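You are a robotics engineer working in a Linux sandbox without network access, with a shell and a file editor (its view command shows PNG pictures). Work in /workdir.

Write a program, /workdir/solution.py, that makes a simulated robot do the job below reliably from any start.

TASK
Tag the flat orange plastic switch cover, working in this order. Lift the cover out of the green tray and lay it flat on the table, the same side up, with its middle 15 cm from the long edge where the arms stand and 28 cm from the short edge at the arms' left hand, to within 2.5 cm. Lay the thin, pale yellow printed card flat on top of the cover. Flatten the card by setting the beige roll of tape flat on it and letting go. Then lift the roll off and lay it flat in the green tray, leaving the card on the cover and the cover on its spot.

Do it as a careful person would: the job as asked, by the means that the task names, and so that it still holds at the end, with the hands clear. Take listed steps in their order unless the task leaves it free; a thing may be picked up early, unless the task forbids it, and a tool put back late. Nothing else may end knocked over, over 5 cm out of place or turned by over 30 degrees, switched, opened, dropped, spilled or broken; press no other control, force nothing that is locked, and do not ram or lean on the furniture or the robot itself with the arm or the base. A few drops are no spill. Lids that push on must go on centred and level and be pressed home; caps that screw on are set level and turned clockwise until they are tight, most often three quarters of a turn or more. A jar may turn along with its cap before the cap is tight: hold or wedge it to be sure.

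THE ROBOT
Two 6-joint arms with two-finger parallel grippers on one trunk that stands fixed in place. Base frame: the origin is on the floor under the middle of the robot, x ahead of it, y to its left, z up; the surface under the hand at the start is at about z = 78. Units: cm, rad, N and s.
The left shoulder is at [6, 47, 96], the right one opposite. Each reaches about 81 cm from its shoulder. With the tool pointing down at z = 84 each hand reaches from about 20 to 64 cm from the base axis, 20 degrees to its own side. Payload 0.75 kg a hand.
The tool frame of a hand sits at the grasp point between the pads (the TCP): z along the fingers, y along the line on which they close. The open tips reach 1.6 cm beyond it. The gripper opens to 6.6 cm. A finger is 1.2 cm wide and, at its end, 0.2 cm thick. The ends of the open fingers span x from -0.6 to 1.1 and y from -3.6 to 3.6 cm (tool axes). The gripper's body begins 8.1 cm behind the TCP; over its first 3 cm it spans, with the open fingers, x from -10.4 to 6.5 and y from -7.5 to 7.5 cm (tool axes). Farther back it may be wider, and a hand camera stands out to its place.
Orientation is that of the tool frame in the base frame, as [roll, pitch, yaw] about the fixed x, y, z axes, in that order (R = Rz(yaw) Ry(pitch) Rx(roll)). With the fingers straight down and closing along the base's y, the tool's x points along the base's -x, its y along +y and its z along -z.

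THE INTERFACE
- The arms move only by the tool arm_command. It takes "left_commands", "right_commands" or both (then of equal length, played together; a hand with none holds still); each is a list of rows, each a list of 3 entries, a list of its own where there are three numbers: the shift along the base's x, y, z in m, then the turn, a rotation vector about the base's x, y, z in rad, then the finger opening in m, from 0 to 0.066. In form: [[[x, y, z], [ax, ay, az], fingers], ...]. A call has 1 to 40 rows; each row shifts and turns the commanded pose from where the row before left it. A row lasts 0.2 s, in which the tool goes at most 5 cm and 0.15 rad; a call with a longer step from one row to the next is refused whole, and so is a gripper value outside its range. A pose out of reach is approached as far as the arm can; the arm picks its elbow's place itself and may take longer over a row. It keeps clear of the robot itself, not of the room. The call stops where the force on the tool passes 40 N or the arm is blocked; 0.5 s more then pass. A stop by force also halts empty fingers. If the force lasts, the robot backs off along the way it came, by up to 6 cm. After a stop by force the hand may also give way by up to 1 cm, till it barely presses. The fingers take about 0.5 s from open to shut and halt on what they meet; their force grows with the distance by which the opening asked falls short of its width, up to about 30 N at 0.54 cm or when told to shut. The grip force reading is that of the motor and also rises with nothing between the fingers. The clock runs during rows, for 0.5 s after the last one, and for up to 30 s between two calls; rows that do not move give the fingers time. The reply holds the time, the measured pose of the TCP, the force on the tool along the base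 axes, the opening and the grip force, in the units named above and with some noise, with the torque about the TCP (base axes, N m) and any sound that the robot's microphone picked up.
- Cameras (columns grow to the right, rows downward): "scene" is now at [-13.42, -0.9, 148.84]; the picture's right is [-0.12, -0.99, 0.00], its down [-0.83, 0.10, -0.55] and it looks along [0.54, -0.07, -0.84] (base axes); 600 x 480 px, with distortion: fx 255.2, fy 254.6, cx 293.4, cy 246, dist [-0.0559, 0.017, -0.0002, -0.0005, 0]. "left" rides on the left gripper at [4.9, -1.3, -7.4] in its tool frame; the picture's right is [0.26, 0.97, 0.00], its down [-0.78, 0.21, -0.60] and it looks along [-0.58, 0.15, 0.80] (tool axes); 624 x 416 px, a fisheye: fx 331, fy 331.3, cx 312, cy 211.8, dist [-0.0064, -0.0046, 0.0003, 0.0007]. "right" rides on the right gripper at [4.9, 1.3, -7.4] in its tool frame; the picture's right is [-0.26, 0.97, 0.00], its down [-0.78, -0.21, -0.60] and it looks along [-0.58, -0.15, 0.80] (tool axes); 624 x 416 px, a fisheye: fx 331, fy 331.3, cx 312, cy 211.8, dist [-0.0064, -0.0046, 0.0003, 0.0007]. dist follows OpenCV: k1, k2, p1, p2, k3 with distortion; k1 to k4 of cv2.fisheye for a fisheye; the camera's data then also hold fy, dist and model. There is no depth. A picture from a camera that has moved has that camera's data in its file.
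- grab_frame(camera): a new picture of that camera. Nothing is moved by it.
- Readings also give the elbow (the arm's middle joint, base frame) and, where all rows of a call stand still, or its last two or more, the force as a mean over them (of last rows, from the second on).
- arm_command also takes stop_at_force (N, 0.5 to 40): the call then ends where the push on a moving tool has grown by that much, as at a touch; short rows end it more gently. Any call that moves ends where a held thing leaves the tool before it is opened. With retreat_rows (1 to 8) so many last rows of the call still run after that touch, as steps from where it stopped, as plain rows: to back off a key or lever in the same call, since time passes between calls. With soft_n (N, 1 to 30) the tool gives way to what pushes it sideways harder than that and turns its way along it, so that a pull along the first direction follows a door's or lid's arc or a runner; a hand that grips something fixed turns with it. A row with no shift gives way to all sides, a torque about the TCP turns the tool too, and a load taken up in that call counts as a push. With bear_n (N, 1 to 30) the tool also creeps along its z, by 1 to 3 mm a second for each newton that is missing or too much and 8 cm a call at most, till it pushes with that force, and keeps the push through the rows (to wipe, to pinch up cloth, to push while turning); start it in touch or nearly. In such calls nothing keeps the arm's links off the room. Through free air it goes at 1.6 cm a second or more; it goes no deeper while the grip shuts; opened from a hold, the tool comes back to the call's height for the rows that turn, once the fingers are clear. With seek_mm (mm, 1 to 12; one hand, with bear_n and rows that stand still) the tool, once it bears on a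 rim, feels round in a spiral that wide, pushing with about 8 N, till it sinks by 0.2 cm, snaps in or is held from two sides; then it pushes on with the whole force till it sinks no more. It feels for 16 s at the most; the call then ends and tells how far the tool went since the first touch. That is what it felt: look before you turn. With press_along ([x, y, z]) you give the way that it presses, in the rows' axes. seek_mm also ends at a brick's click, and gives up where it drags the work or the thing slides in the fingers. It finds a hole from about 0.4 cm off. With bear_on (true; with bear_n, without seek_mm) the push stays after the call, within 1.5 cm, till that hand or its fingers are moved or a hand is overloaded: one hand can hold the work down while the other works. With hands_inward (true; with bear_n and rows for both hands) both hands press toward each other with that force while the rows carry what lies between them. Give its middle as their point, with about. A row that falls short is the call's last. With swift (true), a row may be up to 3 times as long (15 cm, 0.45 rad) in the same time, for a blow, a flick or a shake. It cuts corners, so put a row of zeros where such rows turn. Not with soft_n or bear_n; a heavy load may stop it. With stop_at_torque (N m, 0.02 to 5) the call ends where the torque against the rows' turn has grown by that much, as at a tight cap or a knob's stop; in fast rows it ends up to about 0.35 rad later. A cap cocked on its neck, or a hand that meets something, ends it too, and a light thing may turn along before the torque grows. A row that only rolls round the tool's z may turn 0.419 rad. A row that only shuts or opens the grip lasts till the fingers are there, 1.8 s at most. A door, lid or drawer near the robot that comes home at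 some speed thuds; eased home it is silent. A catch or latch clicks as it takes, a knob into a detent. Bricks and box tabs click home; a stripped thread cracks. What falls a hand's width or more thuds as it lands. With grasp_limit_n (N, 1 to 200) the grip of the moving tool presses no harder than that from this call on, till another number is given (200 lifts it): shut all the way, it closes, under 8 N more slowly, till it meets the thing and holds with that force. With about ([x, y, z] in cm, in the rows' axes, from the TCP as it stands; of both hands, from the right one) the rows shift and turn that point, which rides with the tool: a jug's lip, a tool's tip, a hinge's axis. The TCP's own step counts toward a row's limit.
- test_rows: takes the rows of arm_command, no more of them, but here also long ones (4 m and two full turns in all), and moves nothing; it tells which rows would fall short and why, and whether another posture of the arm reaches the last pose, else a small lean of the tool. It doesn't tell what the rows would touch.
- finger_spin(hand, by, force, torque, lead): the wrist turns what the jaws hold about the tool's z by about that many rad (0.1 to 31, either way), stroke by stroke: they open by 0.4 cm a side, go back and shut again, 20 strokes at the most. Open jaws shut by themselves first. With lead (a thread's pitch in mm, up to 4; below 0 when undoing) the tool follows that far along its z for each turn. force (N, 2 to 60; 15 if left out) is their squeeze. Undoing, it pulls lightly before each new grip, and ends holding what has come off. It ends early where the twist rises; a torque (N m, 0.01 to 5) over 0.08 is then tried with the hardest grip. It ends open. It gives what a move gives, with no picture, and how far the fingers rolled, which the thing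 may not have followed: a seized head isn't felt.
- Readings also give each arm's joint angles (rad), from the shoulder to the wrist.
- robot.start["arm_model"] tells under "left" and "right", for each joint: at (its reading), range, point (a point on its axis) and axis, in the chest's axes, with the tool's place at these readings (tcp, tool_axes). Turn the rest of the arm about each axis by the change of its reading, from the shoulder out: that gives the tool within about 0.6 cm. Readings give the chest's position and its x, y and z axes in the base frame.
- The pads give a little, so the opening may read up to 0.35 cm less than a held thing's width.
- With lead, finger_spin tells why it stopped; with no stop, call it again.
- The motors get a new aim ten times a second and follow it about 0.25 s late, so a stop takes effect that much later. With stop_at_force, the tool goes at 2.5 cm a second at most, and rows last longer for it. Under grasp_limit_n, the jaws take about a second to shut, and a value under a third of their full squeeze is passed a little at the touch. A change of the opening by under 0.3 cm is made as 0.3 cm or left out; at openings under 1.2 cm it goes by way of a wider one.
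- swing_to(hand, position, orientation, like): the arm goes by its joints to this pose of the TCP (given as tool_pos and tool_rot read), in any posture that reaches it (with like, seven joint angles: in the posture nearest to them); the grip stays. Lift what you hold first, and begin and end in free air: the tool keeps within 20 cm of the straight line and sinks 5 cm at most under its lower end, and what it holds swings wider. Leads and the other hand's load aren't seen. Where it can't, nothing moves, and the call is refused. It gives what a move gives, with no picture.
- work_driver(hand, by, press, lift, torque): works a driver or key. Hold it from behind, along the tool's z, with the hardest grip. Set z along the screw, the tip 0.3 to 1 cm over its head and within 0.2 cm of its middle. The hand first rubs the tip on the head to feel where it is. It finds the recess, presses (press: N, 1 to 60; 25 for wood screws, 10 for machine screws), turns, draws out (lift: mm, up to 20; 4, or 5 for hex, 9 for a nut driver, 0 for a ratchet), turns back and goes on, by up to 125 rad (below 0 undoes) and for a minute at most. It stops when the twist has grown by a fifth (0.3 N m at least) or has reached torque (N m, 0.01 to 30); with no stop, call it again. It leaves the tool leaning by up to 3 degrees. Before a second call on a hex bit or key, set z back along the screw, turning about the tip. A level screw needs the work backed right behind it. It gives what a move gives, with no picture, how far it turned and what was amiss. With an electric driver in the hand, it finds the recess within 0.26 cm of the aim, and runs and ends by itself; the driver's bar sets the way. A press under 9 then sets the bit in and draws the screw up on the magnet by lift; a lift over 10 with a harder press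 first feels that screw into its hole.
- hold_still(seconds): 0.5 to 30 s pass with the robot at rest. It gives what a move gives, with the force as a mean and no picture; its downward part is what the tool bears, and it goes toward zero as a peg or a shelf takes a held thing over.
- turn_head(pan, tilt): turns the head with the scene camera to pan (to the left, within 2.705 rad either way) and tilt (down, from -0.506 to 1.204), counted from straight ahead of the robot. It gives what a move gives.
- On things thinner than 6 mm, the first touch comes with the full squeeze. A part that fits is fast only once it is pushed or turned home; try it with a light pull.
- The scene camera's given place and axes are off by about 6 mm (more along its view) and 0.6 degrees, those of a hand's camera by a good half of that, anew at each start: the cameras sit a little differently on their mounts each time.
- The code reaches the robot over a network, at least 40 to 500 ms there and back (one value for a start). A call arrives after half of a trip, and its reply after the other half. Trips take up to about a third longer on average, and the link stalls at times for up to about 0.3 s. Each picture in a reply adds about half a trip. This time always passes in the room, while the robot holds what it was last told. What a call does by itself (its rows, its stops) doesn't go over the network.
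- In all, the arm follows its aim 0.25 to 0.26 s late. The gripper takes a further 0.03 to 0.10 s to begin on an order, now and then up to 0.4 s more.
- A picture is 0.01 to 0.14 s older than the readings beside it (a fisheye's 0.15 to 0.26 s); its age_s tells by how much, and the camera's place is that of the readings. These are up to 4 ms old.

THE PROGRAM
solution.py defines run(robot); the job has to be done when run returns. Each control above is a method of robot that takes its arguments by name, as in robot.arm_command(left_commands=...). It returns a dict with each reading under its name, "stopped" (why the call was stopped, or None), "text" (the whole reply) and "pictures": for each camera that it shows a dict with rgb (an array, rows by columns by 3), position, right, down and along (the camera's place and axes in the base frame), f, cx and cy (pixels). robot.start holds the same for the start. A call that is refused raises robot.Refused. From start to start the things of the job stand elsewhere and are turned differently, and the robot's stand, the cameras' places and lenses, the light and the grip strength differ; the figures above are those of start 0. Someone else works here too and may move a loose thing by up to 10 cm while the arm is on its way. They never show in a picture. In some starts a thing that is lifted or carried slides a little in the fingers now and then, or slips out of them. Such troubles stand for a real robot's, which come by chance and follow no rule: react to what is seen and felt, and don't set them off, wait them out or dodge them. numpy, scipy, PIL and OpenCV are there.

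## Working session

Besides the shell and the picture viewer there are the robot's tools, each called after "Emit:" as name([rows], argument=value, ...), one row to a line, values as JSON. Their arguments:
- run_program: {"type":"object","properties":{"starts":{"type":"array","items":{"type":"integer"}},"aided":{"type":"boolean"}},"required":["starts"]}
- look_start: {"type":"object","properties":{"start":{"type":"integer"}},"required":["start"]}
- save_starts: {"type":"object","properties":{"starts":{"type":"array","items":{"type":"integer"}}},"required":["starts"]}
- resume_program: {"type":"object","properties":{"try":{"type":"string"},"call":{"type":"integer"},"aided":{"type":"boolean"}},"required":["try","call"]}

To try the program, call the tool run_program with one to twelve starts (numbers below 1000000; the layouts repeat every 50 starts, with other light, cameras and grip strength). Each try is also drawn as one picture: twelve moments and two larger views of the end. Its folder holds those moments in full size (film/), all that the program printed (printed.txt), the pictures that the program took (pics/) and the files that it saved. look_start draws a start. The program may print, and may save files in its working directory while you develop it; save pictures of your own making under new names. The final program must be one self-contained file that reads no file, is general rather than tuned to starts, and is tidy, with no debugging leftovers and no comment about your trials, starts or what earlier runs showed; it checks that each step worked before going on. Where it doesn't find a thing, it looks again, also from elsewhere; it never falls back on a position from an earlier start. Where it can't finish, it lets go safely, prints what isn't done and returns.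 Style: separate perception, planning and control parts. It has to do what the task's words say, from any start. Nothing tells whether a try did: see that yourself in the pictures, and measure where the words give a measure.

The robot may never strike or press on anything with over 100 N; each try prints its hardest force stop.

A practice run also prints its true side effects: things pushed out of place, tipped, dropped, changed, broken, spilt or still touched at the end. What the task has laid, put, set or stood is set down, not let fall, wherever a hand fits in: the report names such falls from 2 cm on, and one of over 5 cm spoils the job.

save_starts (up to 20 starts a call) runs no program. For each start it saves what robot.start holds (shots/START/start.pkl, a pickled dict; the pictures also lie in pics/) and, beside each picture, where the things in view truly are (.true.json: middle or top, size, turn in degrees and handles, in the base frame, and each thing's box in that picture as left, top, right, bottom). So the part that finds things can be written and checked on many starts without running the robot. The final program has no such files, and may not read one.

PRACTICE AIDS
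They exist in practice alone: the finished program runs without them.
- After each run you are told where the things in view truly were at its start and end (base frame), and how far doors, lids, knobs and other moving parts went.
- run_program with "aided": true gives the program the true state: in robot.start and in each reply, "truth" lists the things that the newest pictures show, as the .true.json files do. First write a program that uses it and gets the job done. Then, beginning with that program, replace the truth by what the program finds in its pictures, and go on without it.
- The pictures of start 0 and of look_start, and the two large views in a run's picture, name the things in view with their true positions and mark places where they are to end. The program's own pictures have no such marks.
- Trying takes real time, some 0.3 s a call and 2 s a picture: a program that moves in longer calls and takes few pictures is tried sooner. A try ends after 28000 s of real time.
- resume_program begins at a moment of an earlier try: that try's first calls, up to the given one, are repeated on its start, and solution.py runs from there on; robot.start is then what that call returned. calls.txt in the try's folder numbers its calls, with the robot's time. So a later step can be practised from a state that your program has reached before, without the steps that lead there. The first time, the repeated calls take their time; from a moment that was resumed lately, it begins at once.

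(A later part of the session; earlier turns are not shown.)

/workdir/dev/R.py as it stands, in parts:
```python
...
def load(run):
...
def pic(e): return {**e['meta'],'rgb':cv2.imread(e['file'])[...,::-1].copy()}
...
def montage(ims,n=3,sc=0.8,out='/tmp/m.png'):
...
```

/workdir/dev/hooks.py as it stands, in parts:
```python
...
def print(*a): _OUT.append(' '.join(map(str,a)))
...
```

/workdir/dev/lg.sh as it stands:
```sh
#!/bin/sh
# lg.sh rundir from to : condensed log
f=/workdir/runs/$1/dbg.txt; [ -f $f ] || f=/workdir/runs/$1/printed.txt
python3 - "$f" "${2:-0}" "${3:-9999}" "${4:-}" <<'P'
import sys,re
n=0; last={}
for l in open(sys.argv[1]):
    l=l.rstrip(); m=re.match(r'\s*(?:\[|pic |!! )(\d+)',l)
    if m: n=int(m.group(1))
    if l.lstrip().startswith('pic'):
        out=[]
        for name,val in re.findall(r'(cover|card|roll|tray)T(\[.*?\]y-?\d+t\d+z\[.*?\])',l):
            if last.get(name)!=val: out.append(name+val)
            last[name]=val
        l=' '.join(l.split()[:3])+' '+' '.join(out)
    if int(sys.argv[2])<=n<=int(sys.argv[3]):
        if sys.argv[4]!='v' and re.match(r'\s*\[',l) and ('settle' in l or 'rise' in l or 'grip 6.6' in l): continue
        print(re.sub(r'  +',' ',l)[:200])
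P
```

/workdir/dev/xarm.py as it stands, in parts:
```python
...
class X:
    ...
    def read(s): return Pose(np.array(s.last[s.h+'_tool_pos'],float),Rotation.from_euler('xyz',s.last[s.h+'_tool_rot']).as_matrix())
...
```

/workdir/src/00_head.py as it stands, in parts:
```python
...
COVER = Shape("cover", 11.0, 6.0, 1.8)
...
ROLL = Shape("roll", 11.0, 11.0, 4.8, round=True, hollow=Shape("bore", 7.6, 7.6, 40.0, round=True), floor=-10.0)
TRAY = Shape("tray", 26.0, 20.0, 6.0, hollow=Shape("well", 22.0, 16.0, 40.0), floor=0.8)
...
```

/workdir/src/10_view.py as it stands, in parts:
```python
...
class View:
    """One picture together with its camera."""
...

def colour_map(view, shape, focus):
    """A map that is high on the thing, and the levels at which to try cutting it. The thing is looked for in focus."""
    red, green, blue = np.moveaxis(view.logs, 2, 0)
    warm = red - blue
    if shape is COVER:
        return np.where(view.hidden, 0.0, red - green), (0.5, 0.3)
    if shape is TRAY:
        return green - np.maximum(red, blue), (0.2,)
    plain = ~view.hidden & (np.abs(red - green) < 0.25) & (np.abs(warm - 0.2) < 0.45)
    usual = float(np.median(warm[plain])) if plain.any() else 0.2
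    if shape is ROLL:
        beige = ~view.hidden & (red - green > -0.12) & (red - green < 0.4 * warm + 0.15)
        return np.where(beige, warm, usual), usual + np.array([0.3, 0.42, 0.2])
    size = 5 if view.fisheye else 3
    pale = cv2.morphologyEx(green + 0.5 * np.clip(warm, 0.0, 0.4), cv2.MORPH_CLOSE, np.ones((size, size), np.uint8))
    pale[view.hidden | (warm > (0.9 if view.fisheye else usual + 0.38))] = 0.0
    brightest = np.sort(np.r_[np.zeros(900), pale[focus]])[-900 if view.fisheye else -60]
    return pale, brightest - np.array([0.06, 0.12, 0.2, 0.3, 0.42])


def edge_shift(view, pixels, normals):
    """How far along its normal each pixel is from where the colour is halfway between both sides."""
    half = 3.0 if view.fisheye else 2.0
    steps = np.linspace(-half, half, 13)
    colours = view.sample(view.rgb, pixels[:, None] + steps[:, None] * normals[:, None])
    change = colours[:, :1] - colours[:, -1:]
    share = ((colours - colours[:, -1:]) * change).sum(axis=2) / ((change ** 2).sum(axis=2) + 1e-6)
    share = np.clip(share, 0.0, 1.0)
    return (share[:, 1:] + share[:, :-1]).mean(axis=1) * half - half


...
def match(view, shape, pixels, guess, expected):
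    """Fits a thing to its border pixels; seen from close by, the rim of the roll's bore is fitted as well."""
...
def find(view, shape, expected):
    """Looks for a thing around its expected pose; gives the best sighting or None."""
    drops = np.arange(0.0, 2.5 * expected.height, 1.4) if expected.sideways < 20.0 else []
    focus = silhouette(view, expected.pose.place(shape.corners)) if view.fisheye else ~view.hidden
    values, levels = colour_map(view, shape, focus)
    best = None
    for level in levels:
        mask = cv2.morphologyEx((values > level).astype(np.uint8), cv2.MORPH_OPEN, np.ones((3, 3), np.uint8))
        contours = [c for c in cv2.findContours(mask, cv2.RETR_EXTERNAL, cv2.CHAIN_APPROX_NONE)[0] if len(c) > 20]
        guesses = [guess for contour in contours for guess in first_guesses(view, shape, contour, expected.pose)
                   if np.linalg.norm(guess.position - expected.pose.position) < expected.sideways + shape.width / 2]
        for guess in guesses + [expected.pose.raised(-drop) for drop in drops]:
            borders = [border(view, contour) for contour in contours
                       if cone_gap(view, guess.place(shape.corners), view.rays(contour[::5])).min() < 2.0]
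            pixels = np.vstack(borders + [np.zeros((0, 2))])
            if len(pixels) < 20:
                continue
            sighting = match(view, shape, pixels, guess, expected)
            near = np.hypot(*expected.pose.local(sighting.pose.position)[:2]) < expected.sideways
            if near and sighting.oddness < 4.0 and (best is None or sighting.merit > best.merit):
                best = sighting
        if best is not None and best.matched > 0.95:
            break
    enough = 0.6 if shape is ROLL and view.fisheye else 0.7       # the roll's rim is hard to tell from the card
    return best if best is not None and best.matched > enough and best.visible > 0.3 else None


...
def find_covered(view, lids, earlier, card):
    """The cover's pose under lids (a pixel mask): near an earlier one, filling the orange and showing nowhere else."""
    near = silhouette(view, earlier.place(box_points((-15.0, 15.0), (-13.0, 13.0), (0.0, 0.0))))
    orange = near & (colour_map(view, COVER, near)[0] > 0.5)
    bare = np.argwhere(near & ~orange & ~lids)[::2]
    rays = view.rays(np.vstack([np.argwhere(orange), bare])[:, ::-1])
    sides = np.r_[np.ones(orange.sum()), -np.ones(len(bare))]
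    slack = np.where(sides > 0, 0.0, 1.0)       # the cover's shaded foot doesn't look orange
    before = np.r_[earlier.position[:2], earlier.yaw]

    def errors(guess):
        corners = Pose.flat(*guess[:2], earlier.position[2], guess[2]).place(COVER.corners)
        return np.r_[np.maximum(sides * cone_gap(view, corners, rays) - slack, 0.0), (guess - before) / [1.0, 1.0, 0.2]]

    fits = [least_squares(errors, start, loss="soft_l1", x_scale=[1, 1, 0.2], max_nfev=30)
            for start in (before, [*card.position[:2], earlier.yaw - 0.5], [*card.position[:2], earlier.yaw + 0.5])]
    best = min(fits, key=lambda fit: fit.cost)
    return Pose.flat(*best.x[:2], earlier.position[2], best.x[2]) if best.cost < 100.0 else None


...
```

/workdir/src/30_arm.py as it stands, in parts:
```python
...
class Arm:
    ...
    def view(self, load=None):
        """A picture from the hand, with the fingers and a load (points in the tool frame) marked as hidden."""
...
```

View /tmp/m.png

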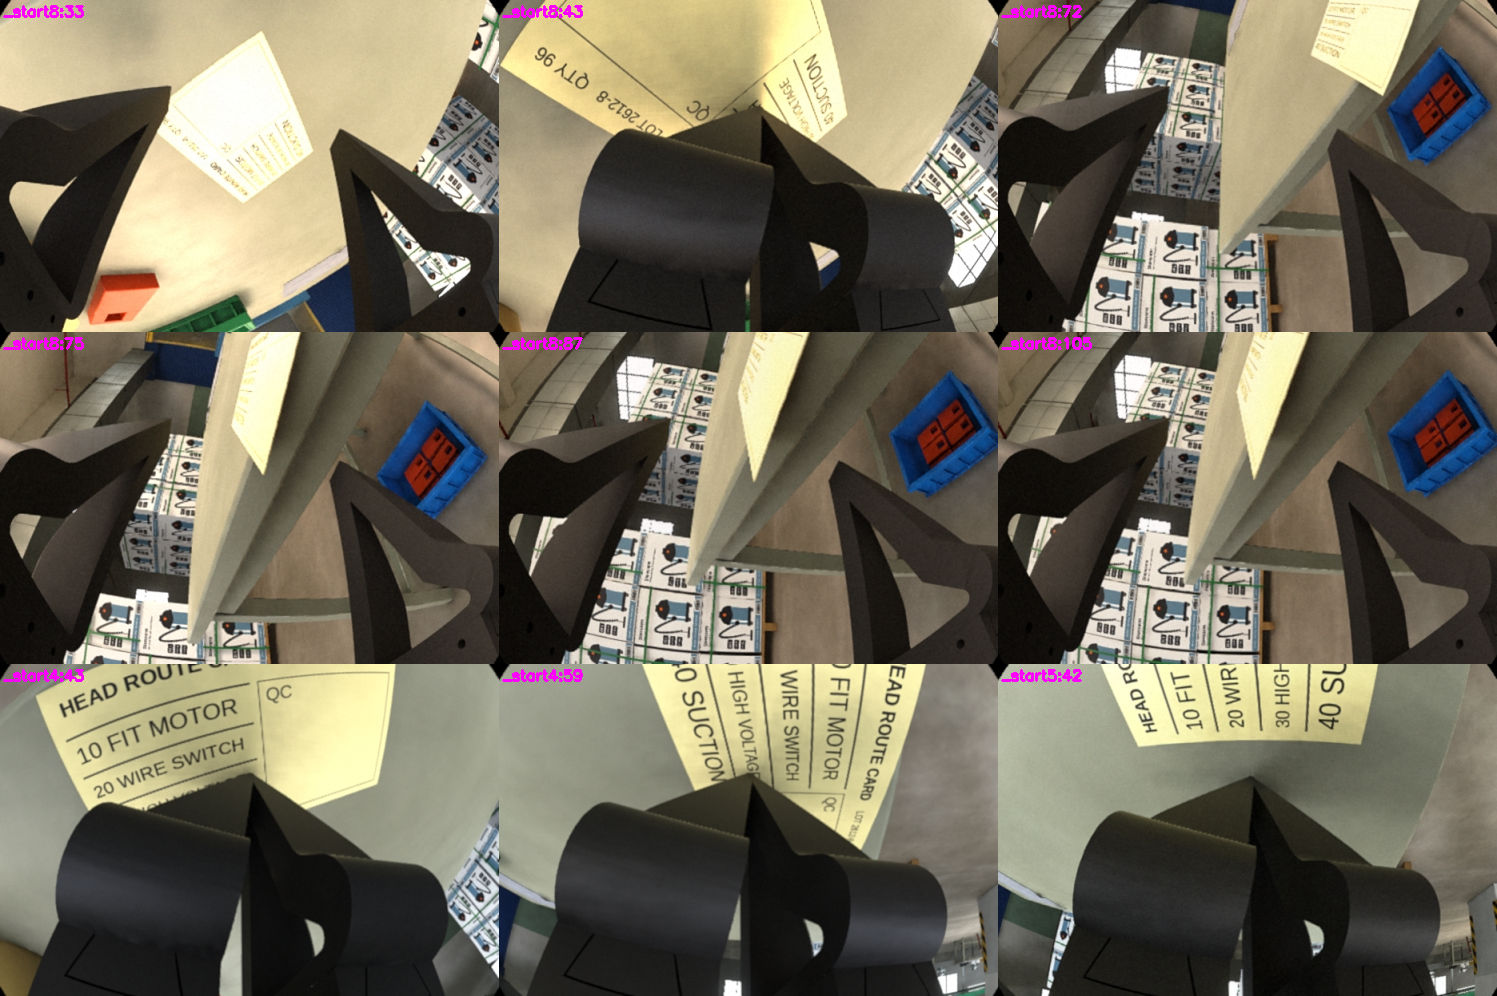

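```bash
cd /workdir; python3 dev/fr.py show 3 0.8 017_start8:43,72,75,87 017_start4:43,59 | cut -c1-150; for r in 3 4 5 7; do echo == $r; dev/lg.sh 017_start$r | sed -n '/PINCH az.*/,/shows_card/p' | grep "PINCH\|locate\|shows" | tail -5; done
```

```text
017_start8 43 card NONE vis0.31 m0.24 odd0.1 d[-3.4 -1.7 -0. ] r[-0.  0. 21.]
017_start8 43 card NONE vis0.38 m0.67 odd1.5 d[-0.9 -1.7  1.3] r[19.  7.  3.]
017_start8 72 card OK vis0.68 m1.00 odd0.4 d[ 0.9 -5.4 -0.9] r[ 0. -2. -6.]
017_start8 75 card NONE vis0.94 m0.95 odd1.1 d[1.9 0.6 0.3] r[-1. -1. -2.]
017_start8 75 card OK vis0.94 m0.95 odd0.2 d[1.9 0.6 0.3] r[-1. -1. -2.]
017_start8 87 card OK vis0.82 m0.97 odd3.7 d[0.9 0.7 0.7] r[-1.  0. -3.]
017_start4 43 card NONE vis0.46 m0.62 odd0.2 d[ 0.1 -1.1  0. ] r[-0. -0. -0.]
017_start4 43 card NONE vis0.38 m1.00 odd1.1 d[ 4.6  0.7 -1.6] r[-0. -0. 90.]
017_start4 59 card NONE vis0.38 m0.65 odd0.6 d[-7.9 -0.2 -0.1] r[ 0. -0.  0.]
017_start4 59 card NONE vis0.37 m0.68 odd1.1 d[-7.2 -0.9  0.3] r[20. -0.  0.]
== 3
PINCH az-65 dip8 grip[-6.07 3.09 0. ] cost7.4
 locate card exp [58.48 21.97 78. ]y-42 -> [56.34 19.65 78. ]y-42 lean[ 2.1 -5. 4.4] rise0.37 vis0.74 m1.00 odd1.2
 locate card exp [56.34 19.65 78. ]y-42 -> [56.14 19.75 78. ]y-42 lean[ 1.7 -5.2 4.5] rise0.30 vis0.83 m1.00 odd0.6
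 shows_card True
== 4
PINCH az-58 dip8 grip[-3.04 4. 0. ] cost7.6
 locate card exp [60.77 19.03 78. ]y-10 -> [59.33 17.26 78. ]y-10 lean[ 1.4 -2.2 2.2] rise0.19 vis0.82 m1.00 odd0.6
 locate card exp [59.33 17.26 78. ]y-10 -> [59.23 17.35 78. ]y-10 lean[ 1.2 -2.4 2.2] rise0.18 vis0.68 m1.00 odd0.2
 shows_card True
== 5
PINCH az-50 dip8 grip[-5.54 4.07 -0. ] cost7.6
 locate card exp [52.25 23.75 78. ]y-9 -> [51.95 23.99 78. ]y-9 lean[ 1.9 -1.5 -1.5] rise0.21 vis0.93 m1.00 odd0.6
 locate card exp [51.95 23.99 78. ]y-9 -> [52.06 23.91 78. ]y-9 lean[ 1.8 -1.6 -1.5] rise0.31 vis0.88 m0.98 odd0.5
 shows_card True
== 7
PINCH az-58 dip8 grip[5.93 3.49 0. ] cost8.3
 locate card exp [62.45 20.64 78. ]y62 -> [65.56 23.39 78. ]y62 lean[-0.5 4.3 -4.2] rise-0.57 vis0.89 m1.00 odd1.1
 locate card exp [65.56 23.39 78. ]y62 -> [65.7 23.37 78. ]y62 lean[-0.2 4.1 -4.2] rise-0.56 vis0.57 m0.99 odd0.3
 shows_card True
```

View /tmp/m.png

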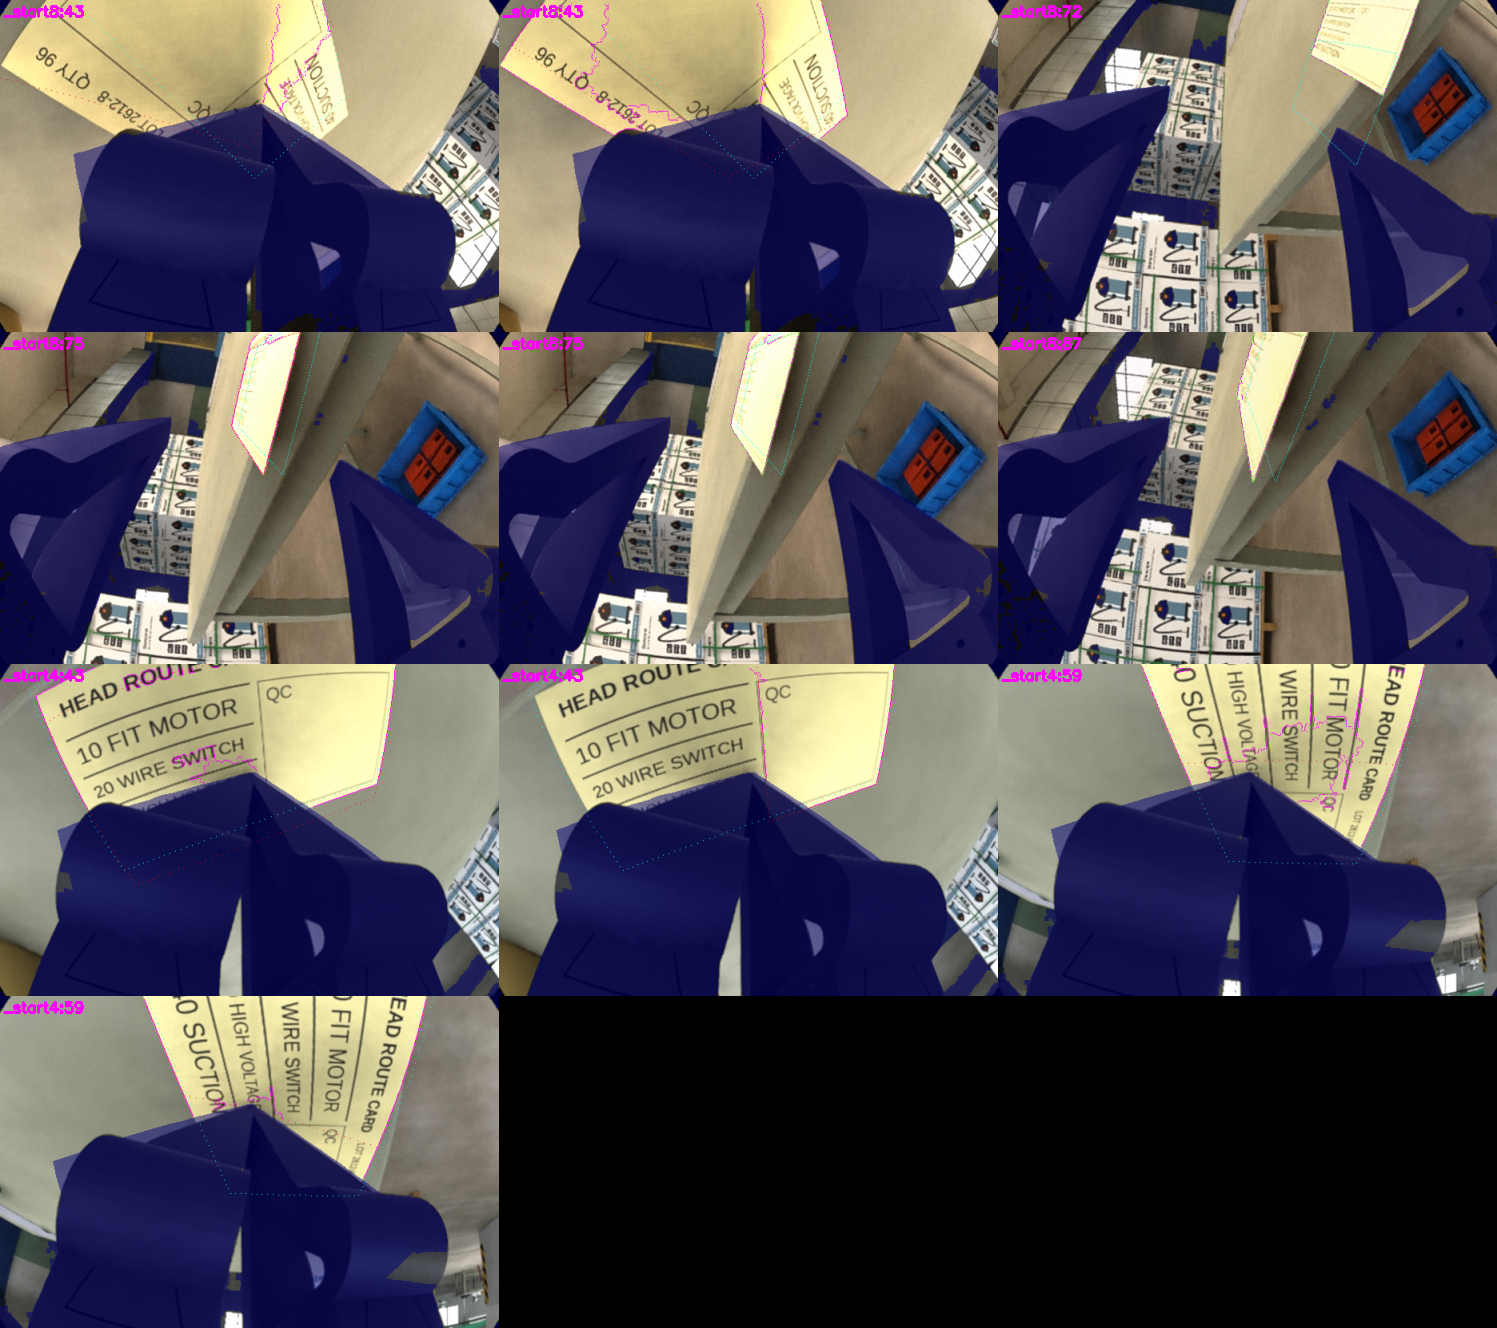

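```bash
cd /workdir; cat dev/R.py | head -60; python3 - <<'P'
import pickle,numpy as np
L=pickle.load(open('runs/017_start8/log.pkl','rb'))
for n,name,kw,r,p in L:
    if (38<=n<=42 or 86<=n<=93 or 117<=n<=119) and name=='arm_command':
        rows=kw['left_commands']; s=np.sum([x[0] for x in rows],axis=0)*100
        print(n,len(rows),s.round(2),r['left_tool_pos'],r['left_force'],r['left_joint angles'])
P
```

```text
import sys,glob,pickle,json,re,os,cv2,numpy as np
src=''.join(open(f).read() for f in sorted(glob.glob('/workdir/src/*.py')))
exec(compile(src,'src','exec'),globals())
np.set_printoptions(precision=2,suppress=True,linewidth=200)
NAMES={'blank switch cover':COVER,'head route card':CARD,'tape roll':ROLL,'moulder good tray':TRAY}
class _U(pickle.Unpickler):
    def find_class(s,m,n): return globals()[n] if n in ('Pose','Expectation','Bias','Doubt','Scene','Shape') else super().find_class(m,n)
def rdir(run): return run if os.path.isdir(run) else '/workdir/runs/'+run
def load(run):
    d=rdir(run); L=_U(open(d+'/log.pkl','rb')).load()
    files=sorted(f for f in glob.glob(d+'/pics/*.png') if not os.path.basename(f).startswith('000_'))
    out={}; k=0
    for n,name,kw,r,p in L:
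        if name=='grab_frame':
            c=kw['camera']
            while k<len(files) and c not in os.path.basename(files[k]): k+=1
            if k<len(files): out[n]=dict(file=files[k],meta=p[c],reply=r,camera=c); k+=1
    return out
def pic(e): return {**e['meta'],'rgb':cv2.imread(e['file'])[...,::-1].copy()}
def truth(e): return {NAMES[t['name']]:t for t in e['reply'].get('truth',[]) if t['name'] in NAMES and 'centre' in t}
def shot_truth(k):
    d={}
    for f in glob.glob(f'/workdir/shots/{k%50}/pics/*.true.json'):
        t=json.load(open(f)); t=t if isinstance(t,list) else t.get('things',t)
        for x in t: d.setdefault(x['name'],{}).update(x)
    return d
def table_top(run): return shot_truth(int(run.split('start')[-1]))['moulder table']['top']
def montage(ims,n=3,sc=0.8,out='/tmp/m.png'):
    res=[]
    for label,im in ims:
        im=np.ascontiguousarray(im)
        if im.shape[:2]==(480,600): im=im[70:290,170:500]
        im=cv2.resize(im,(int(624*sc),int(416*sc)),interpolation=cv2.INTER_AREA if im.shape[1]>624*sc else cv2.INTER_CUBIC)
        cv2.putText(im,label,(3,16),0,0.5,(255,0,255),2); res.append(im)
    while len(res)%n: res.append(np.zeros_like(res[0]))
    cv2.imwrite(out,np.vstack([np.hstack(res[i:i+n]) for i in range(0,len(res),n)]))
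if __name__=='__main__':
    ims=[]
    for a in sys.argv[3:]:
        run,ns=a.split(':'); P=load(run)
        ims+=[(f'{run[-7:]}:{n}',cv2.imread(P[int(n)]['file'])) for n in ns.split(',')]
    montage(ims,int(sys.argv[1]),float(sys.argv[2]))
38 2 [-0.39  0.32 -1.01] [68.01, 15.15, 79.75] [25.5, -11.7, 10.3] [0.454, 1.051, 0.0, 0.88, 0.138, 0.531, -1.731]
39 2 [-0.38  0.25 -0.92] [67.95, 15.16, 79.74] [24.3, -12.5, 12.7] [0.454, 1.049, 0.0, 0.883, 0.141, 0.531, -1.731]
40 2 [-0.21  0.2  -0.76] [67.8, 15.28, 79.74] [-9.5, 4.3, 17.9] [0.454, 1.047, 0.0, 0.88, 0.14, 0.548, -1.731]
41 2 [-0.16  0.22 -1.01] [67.8, 15.3, 79.72] [2.0, -1.8, 22.4] [0.452, 1.049, 0.0, 0.88, 0.148, 0.55, -1.733]
42 10 [0. 0. 0.] [67.16, 15.71, 79.76] [19.3, -8.8, 9.8] [0.45, 1.035, 0.0, 0.888, 0.14, 0.595, -1.726]
86 5 [-0.7  -4.78 -5.73] [53.81, 32.4, 78.82] [-12.3, -1.0, 8.7] [-0.101, 0.988, 0.0, 1.702, -1.396, -1.389, 2.023]
88 6 [ 2.47 -3.57  0.61] [56.31, 29.76, 79.21] [-20.1, 9.7, 11.2] [-0.031, 0.997, 0.0, 1.618, -1.347, -1.318, 2.103]
89 3 [ 0.11 -0.93  1.22] [56.35, 29.71, 79.24] [-25.0, 15.0, 5.7] [-0.031, 0.997, 0.0, 1.613, -1.354, -1.316, 2.105]
90 3 [ 0.08 -0.89  1.13] [56.34, 29.71, 79.26] [-12.6, 23.8, -6.8] [-0.031, 0.997, 0.0, 1.613, -1.356, -1.316, 2.105]
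91 2 [-0.12 -0.89  0.41] [56.35, 29.69, 79.27] [-24.1, 28.0, -2.0] [-0.031, 0.997, 0.0, 1.611, -1.356, -1.316, 2.103]
92 2 [-0.25 -0.89  0.31] [56.47, 29.66, 79.34] [-18.4, 31.9, -4.2] [-0.031, 0.997, 0.0, 1.611, -1.349, -1.318, 2.101]
93 2 [-0.34 -0.91  0.2 ] [56.67, 29.79, 79.49] [1.8, 0.7, -1.6] [-0.033, 0.997, 0.0, 1.611, -1.337, -1.321, 2.096]
118 5 [ 1.37 -3.68 -0.01] [55.76, 28.94, 78.61] [-16.5, 1.0, 9.0] [-0.017, 0.995, 0.0, 1.424, -1.738, -1.293, 2.33]
119 8 [-0.02  0.04  3.89] [55.4, 29.49, 77.19] [1.1, -0.2, -2.9] [-0.023, 0.998, 0.0, 1.447, -1.756, -1.257, 2.311]
```

```bash
cd /workdir; cat > dev/t16.py <<'P'
exec(open('/workdir/dev/R.py').read().split("if __name__")[0])
ims=[]
for run,n in [('017_start8',33),('017_start8',43),('017_start4',59),('017_start8',87)]:
    v=View(pic(load(run)[n])); r,g,b=np.moveaxis(v.logs,2,0)
    for name,m,lo,hi in (('g',g,4.6,5.6),('g-b',g-b,0.0,0.8),('2g-r-b',g-0.5*(r+b),-0.05,0.35)):
        ims.append((f'{n} {name} {lo}..{hi}',cv2.applyColorMap((np.clip((m-lo)/(hi-lo),0,1)*255).astype(np.uint8),cv2.COLORMAP_TURBO)))
montage(ims,3,0.65)
P
python3 dev/t16.py
```

```text
(no output)
```

View /tmp/m.png

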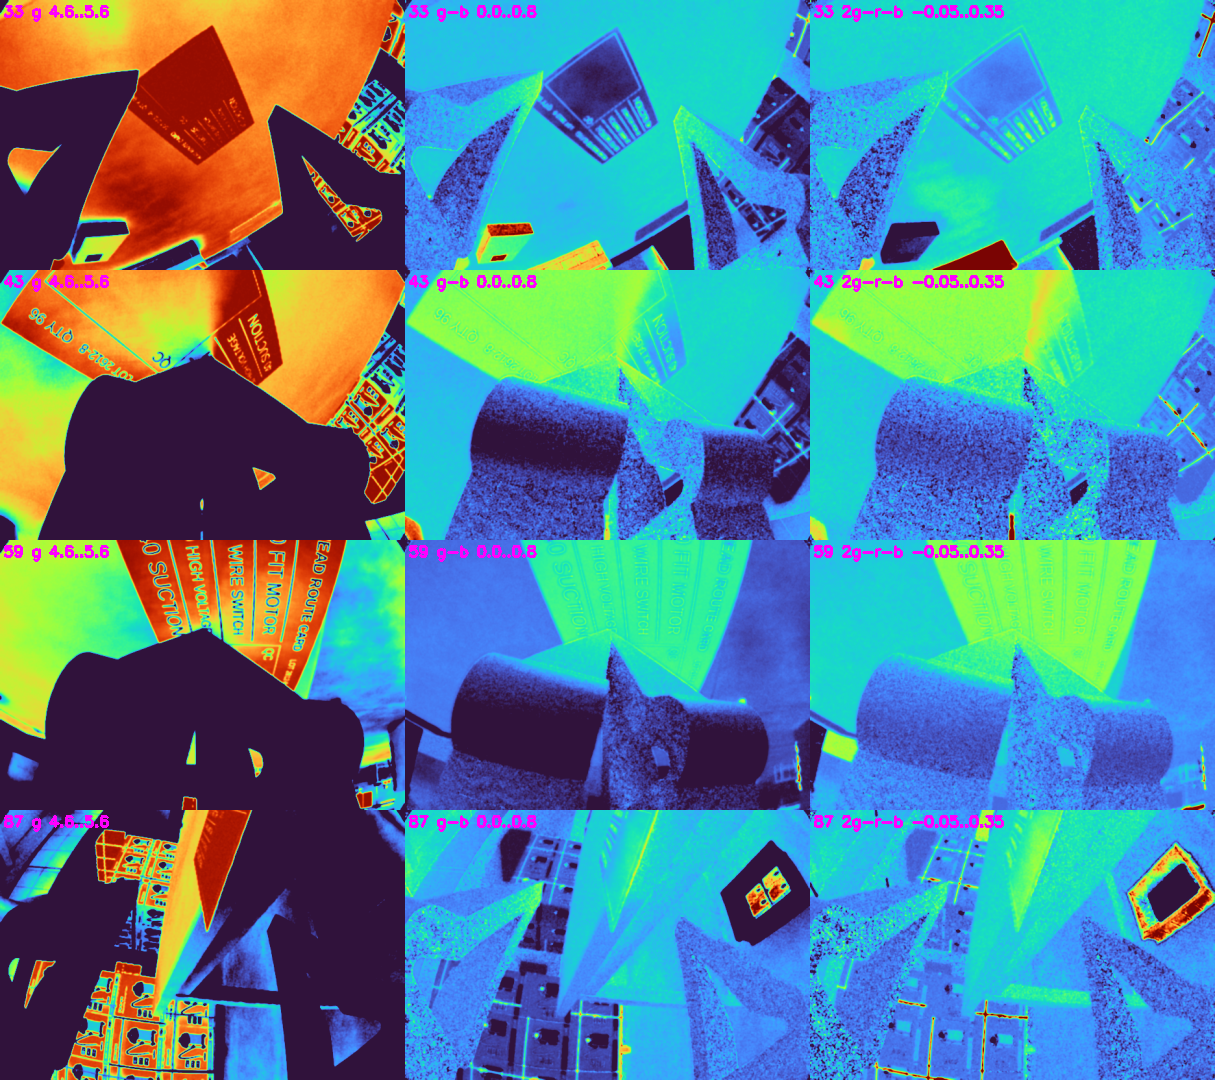

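```bash
cd /workdir; (time python3 dev/fr.py list 0.85 '017_*' '012_*' '015_*' '016_*') 2>&1 | grep "card\| of \|real" > /tmp/before.txt; cat /tmp/before.txt | cut -c1-120
python3 - <<'P'
import re
p='/workdir/src/10_view.py'; s=open(p).read()
a=s.index('def colour_map('); b=s.index('def edge_shift(')
s=s[:a]+'''def colour_masks(view, shape, focus):
    """Several ways to cut a thing out of a picture by its colour. The thing is looked for in focus (a pixel mask)."""
    red, green, blue = np.moveaxis(view.logs, 2, 0)
    warm = red - blue
    if shape is COVER:
        return [~view.hidden & (red - green > level) for level in (0.5, 0.3)]
    if shape is TRAY:
        return [green - np.maximum(red, blue) > 0.2]
    plain = ~view.hidden & (np.abs(red - green) < 0.25) & (np.abs(warm - 0.2) < 0.45)
    usual = float(np.median(warm[plain])) if plain.any() else 0.2
    if shape is ROLL:
        beige = ~view.hidden & (red - green > -0.12) & (red - green < 0.4 * warm + 0.15)
        return [beige & (warm > usual + level) for level in (0.3, 0.42, 0.2)]

    possible = ~view.hidden & (warm < (0.9 if view.fisheye else usual + 0.38))

    def highest(values, drops):
        size = 5 if view.fisheye else 3
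        values = possible * cv2.morphologyEx(values, cv2.MORPH_CLOSE, np.ones((size, size), np.uint8))
        top = np.sort(np.r_[np.zeros(900), values[focus]])[-900 if view.fisheye else -60]
        return [values > top - drop for drop in drops]

    pale = highest(green + 0.5 * np.clip(warm, 0.0, 0.4), (0.06, 0.12, 0.2, 0.3, 0.42))
    if not view.fisheye:
        return pale
    glaring = possible & (view.rgb[..., 1] > 250)
    yellow = [mask | glaring for mask in highest(green - blue, (0.06, 0.1, 0.15))]     # also in the hand's shadow
    return pale + highest(green + blue, (0.1, 0.2)) + yellow


'''+s[b:]
s=s.replace('''    values, levels = colour_map(view, shape, focus)
    best = None
    for level in levels:
        mask = cv2.morphologyEx((values > level).astype(np.uint8), cv2.MORPH_OPEN, np.ones((3, 3), np.uint8))
''','''    best = None
    for mask in colour_masks(view, shape, focus):
        mask = cv2.morphologyEx(mask.astype(np.uint8), cv2.MORPH_OPEN, np.ones((3, 3), np.uint8))
''')
s=s.replace("orange = near & (colour_map(view, COVER, near)[0] > 0.5)","orange = near & colour_masks(view, COVER, near)[0]")
s=s.replace("if best is not None and best.matched > 0.95:","if best is not None and best.matched > 0.95 and best.oddness < 2.0:")
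open(p,'w').write(s)
P
(time python3 dev/fr.py list 0.85 '017_*' '012_*' '015_*' '016_*') 2>&1 | grep "card\| of \|real" | cut -c1-120
```

```text
012_start3:39 s card t0.001 NONE vis0.79 m0.67 odd0.0 d[ 0.2 -0.   0. ] r[-0. -0. -2.]
012_start3:52 l card t0.08 NONE vis0.60 m1.00 odd1.1 d[-0.9 -5.   0.3] r[-5.  2. -4.]
012_start3:61 l card t0.08 NONE vis0.58 m1.00 odd1.1 d[-0.9 -4.7  0.3] r[-5.  2. -4.]
012_start3:70 l card t0.08 NONE vis0.56 m1.00 odd1.1 d[-0.9 -4.6  0.3] r[-5.  2. -4.]
012_start3:79 l card t0.08 NONE vis0.56 m1.00 odd1.1 d[-0.8 -4.6  0.3] r[-5.  2. -3.]
012_start3:88 l card t0.08 NONE vis0.57 m1.00 odd1.1 d[-0.8 -4.6  0.3] r[-5.  2. -3.]
012_start3:97 l card t0.08 NONE vis0.56 m1.00 odd1.1 d[-0.8 -4.6  0.3] r[-5.  2. -3.]
012_start4:41 s card t0.001 NONE vis0.65 m0.68 odd0.0 d[ 0.  -0.1 -0. ] r[ 0. -0. -0.]
012_start7:38 s card t0.001 NONE vis0.62 m0.68 odd0.0 d[-0.  -0.3  0. ] r[-0. -0. -2.]
012_start7:51 l card t0.08 NONE vis0.90 m1.00 odd1.5 d[ 4.9 -2.2  1.1] r[-3. -2.  4.]
012_start7:60 l card t0.08 NONE vis1.00 m1.00 odd1.6 d[ 4.8 -2.3  1.1] r[-4. -2.  3.]
012_start7:69 l card t0.08 NONE vis1.00 m1.00 odd1.5 d[ 4.8 -2.2  1.1] r[-4. -2.  4.]
012_start7:78 l card t0.08 NONE vis1.00 m1.00 odd1.6 d[ 4.8 -2.2  1.1] r[-4. -2.  4.]
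012_start7:87 l card t0.08 NONE vis1.00 m1.00 odd1.5 d[ 4.8 -2.2  1.1] r[-4. -2.  4.]
012_start7:96 l card t0.08 NONE vis1.00 m1.00 odd1.5 d[ 4.7 -2.2  1.1] r[-4. -2.  4.]
012_start7:105 l card t0.08 NONE vis1.00 m1.00 odd1.5 d[ 4.7 -2.2  1.1] r[-4. -2.  4.]
012_start7:114 l card t0.08 NONE vis1.00 m1.00 odd1.6 d[ 4.8 -2.2  1.1] r[-4. -2.  4.]
012_start7:123 l card t0.08 NONE vis1.00 m1.00 odd1.5 d[ 4.8 -2.2  1.1] r[-4. -2.  4.]
012_start7:132 l card t0.08 NONE vis1.00 m1.00 odd1.5 d[ 4.7 -2.2  1.1] r[-4. -2.  4.]
012_start7:141 l card t0.08 NONE vis1.00 m1.00 odd1.6 d[ 4.7 -2.2  1.1] r[-4. -2.  4.]
012_start7:150 l card t0.08 NONE vis1.00 m1.00 odd1.6 d[ 4.8 -2.2  1.1] r[-4. -2.  4.]
012_start7:159 l card t0.08 NONE vis1.00 m1.00 odd1.6 d[ 4.7 -2.2  1.1] r[-4. -2.  4.]
012_start7:168 l card t0.08 NONE vis1.00 m1.00 odd1.5 d[ 4.8 -2.2  1.1] r[-4. -2.  4.]
017_start4:43 l card t0.02 NONE vis0.46 m0.62 odd0.2 d[ 0.1 -1.1  0. ] r[-0. -0. -0.]
017_start4:43 l card t0.35 NONE vis0.38 m1.00 odd1.1 d[ 4.6  0.7 -1.6] r[-0. -0. 90.]
017_start4:59 l card t0.02 NONE vis0.38 m0.65 odd0.6 d[-7.9 -0.2 -0.1] r[ 0. -0.  0.]
017_start4:59 l card t0.35 NONE vis0.37 m0.68 odd1.1 d[-7.2 -0.9  0.3] r[20. -0.  0.]
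017_start5:42 l card t0.02 NONE vis0.37 m1.00 odd0.1 d[-8.8 -1.9  0. ] r[-0.  0. -0.]
017_start5:42 l card t0.35 NONE vis0.51 m1.00 odd3.0 d[-2.7 -2.9 -4.5] r[ 0.  0. 90.]
017_start8:33 l card t0.08 OK vis0.92 m0.88 odd3.2 d[ 1.6 -1.3 -1. ] r[ 1. -4. -4.]
017_start8:43 l card t0.02 NONE vis0.31 m0.24 odd0.1 d[-3.4 -1.7 -0. ] r[-0.  0. 21.]
017_start8:43 l card t0.35 NONE vis0.38 m0.67 odd1.5 d[-0.9 -1.7  1.3] r[19.  7.  3.]
017_start8:75 l card t0.02 NONE vis0.94 m0.95 odd1.1 d[1.9 0.6 0.3] r[-1. -1. -2.]
017_start8:87 l card t0.02 OK vis0.82 m0.97 odd3.7 d[0.9 0.7 0.7] r[-1.  0. -3.]
017_start8:105 l card t0.02 NONE vis0.81 m0.98 odd3.0 d[1.1 0.8 0.6] r[-1.  0. -3.]
017_start8:130 l card t0.02 NONE vis0.69 m0.92 odd6.4 d[-0.2  0.9  0.9] r[2. 2. 4.]
017_start8:142 l card t0.02 NONE vis0.90 m0.56 odd3.9 d[-2.   2.3  0.8] r[ 3. -2.  4.]
017_start8:142 l card t0.35 OK vis0.74 m0.75 odd0.6 d[-0.8  1.4  0.5] r[ 8. -7. 11.]
111 of 328
real	2m27.697s
012_start3:39 s card t0.001 NONE vis0.79 m0.67 odd0.0 d[ 0.2 -0.   0. ] r[-0. -0. -2.]
012_start3:52 l card t0.08 NONE vis0.60 m1.00 odd1.1 d[-0.9 -5.   0.3] r[-5.  2. -4.]
012_start3:61 l card t0.08 NONE vis0.59 m1.00 odd1.2 d[-0.7 -4.7  0.1] r[-5.  2. -4.]
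012_start3:70 l card t0.08 NONE vis0.56 m1.00 odd1.1 d[-0.9 -4.6  0.3] r[-5.  2. -4.]
012_start3:79 l card t0.08 NONE vis0.56 m1.00 odd1.1 d[-0.8 -4.6  0.3] r[-5.  2. -3.]
012_start3:88 l card t0.08 NONE vis0.57 m1.00 odd1.1 d[-0.8 -4.6  0.3] r[-5.  2. -3.]
012_start3:97 l card t0.08 NONE vis0.56 m1.00 odd1.1 d[-0.8 -4.6  0.3] r[-5.  2. -3.]
012_start4:41 s card t0.001 NONE vis0.65 m0.68 odd0.0 d[ 0.  -0.1 -0. ] r[ 0. -0. -0.]
012_start7:38 s card t0.001 NONE vis0.62 m0.68 odd0.0 d[-0.  -0.3  0. ] r[-0. -0. -2.]
012_start7:51 l card t0.08 NONE vis0.90 m1.00 odd1.5 d[ 4.9 -2.2  1.1] r[-3. -2.  4.]
012_start7:60 l card t0.08 NONE vis1.00 m1.00 odd1.5 d[ 4.8 -2.2  1.1] r[-4. -2.  3.]
012_start7:69 l card t0.08 NONE vis1.00 m1.00 odd1.5 d[ 4.8 -2.2  1.1] r[-4. -2.  4.]
012_start7:78 l card t0.08 NONE vis1.00 m1.00 odd1.6 d[ 4.8 -2.2  1.1] r[-4. -2.  4.]
012_start7:87 l card t0.08 NONE vis1.00 m1.00 odd1.5 d[ 4.8 -2.1  1.1] r[-4. -2.  4.]
012_start7:96 l card t0.08 NONE vis1.00 m1.00 odd1.5 d[ 4.7 -2.2  1.1] r[-4. -2.  3.]
012_start7:105 l card t0.08 NONE vis1.00 m1.00 odd1.5 d[ 4.7 -2.2  1.1] r[-4. -2.  4.]
012_start7:114 l card t0.08 NONE vis1.00 m1.00 odd1.5 d[ 4.8 -2.1  1.1] r[-4. -2.  4.]
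012_start7:123 l card t0.08 NONE vis1.00 m1.00 odd1.5 d[ 4.8 -2.2  1.1] r[-4. -2.  4.]
012_start7:132 l card t0.08 NONE vis1.00 m1.00 odd1.5 d[ 4.7 -2.2  1.1] r[-4. -2.  4.]
012_start7:141 l card t0.08 NONE vis1.00 m1.00 odd1.5 d[ 4.8 -2.2  1.1] r[-4. -2.  4.]
012_start7:150 l card t0.08 NONE vis1.00 m1.00 odd1.5 d[ 4.8 -2.2  1.1] r[-4. -2.  4.]
012_start7:159 l card t0.08 NONE vis1.00 m1.00 odd1.5 d[ 4.8 -2.2  1.1] r[-4. -2.  4.]
012_start7:168 l card t0.08 NONE vis1.00 m1.00 odd1.4 d[ 4.8 -2.1  1.1] r[-4. -2.  4.]
017_start5:42 l card t0.02 NONE vis0.37 m1.00 odd0.1 d[-8.8 -1.9  0. ] r[-0.  0. -0.]
017_start5:42 l card t0.35 NONE vis0.51 m1.00 odd3.0 d[-2.7 -2.9 -4.5] r[ 1. -0. 90.]
017_start8:43 l card t0.02 NONE vis0.41 m0.49 odd0.3 d[1.6 0.  0. ] r[ 0. -0. -2.]
017_start8:75 l card t0.02 NONE vis0.94 m0.95 odd1.1 d[1.9 0.6 0.3] r[-1. -1. -2.]
017_start8:87 l card t0.02 OK vis0.81 m0.99 odd3.7 d[0.8 0.7 0.7] r[-0.  0. -3.]
017_start8:105 l card t0.02 NONE vis0.81 m0.98 odd3.0 d[1.1 0.8 0.6] r[-1.  0. -3.]
017_start8:130 l card t0.02 NONE vis0.72 m0.92 odd1.2 d[ 0.1  3.2 -0.2] r[-1.  1. 86.]
017_start8:142 l card t0.02 NONE vis0.96 m0.15 odd1.2 d[-3.8  3.8  0.2] r[ 1. -0.  9.]
017_start8:142 l card t0.35 OK vis0.67 m0.80 odd1.2 d[-0.9  0.5  1.2] r[  2. -14.   2.]
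105 of 328
real	2m17.605s
```

```bash
cd /workdir; python3 - <<'P'
import glob,re,numpy as np
from collections import Counter
C=Counter()
for f in sorted(glob.glob('runs/01[0-7]*/dbg.txt')):
    seq=[];
    for l in list(open(f))+['']:
        m=re.match(r'\s*\[(\d+) t\d+\] (\w) at\[(.*?)\] w\S+ settle err\[(.*?)\]',l)
        if m: seq.append((int(m.group(1)),np.array(m.group(3).split(),float),np.array(m.group(4).split(),float)))
        elif not l.lstrip().startswith('!!'):
            if seq: C[len(seq)]+=1
            st=[(b[0],round(np.linalg.norm(b[1]-a[1]),2),round(np.linalg.norm(b[2]),2)) for a,b in zip(seq,seq[1:]) if np.linalg.norm(b[1]-a[1])<0.15 and np.linalg.norm(b[2])>0.4]
            if st: print(f[5:15],len(seq),[tuple(map(float,x)) for x in st])
            seq=[]
print(C)
P
```

```text
011_start3 6 [(176.0, 0.05, 0.71), (177.0, 0.12, 0.65), (178.0, 0.03, 0.64), (179.0, 0.06, 0.64)]
017_start8 6 [(37.0, 0.09, 1.07), (38.0, 0.02, 1.07), (39.0, 0.06, 1.04), (41.0, 0.03, 0.96)]
017_start8 5 [(89.0, 0.07, 1.0), (90.0, 0.02, 0.99), (91.0, 0.02, 0.97), (92.0, 0.14, 0.95)]
Counter({1: 107, 2: 16, 3: 10, 4: 4, 6: 2, 5: 2})
```

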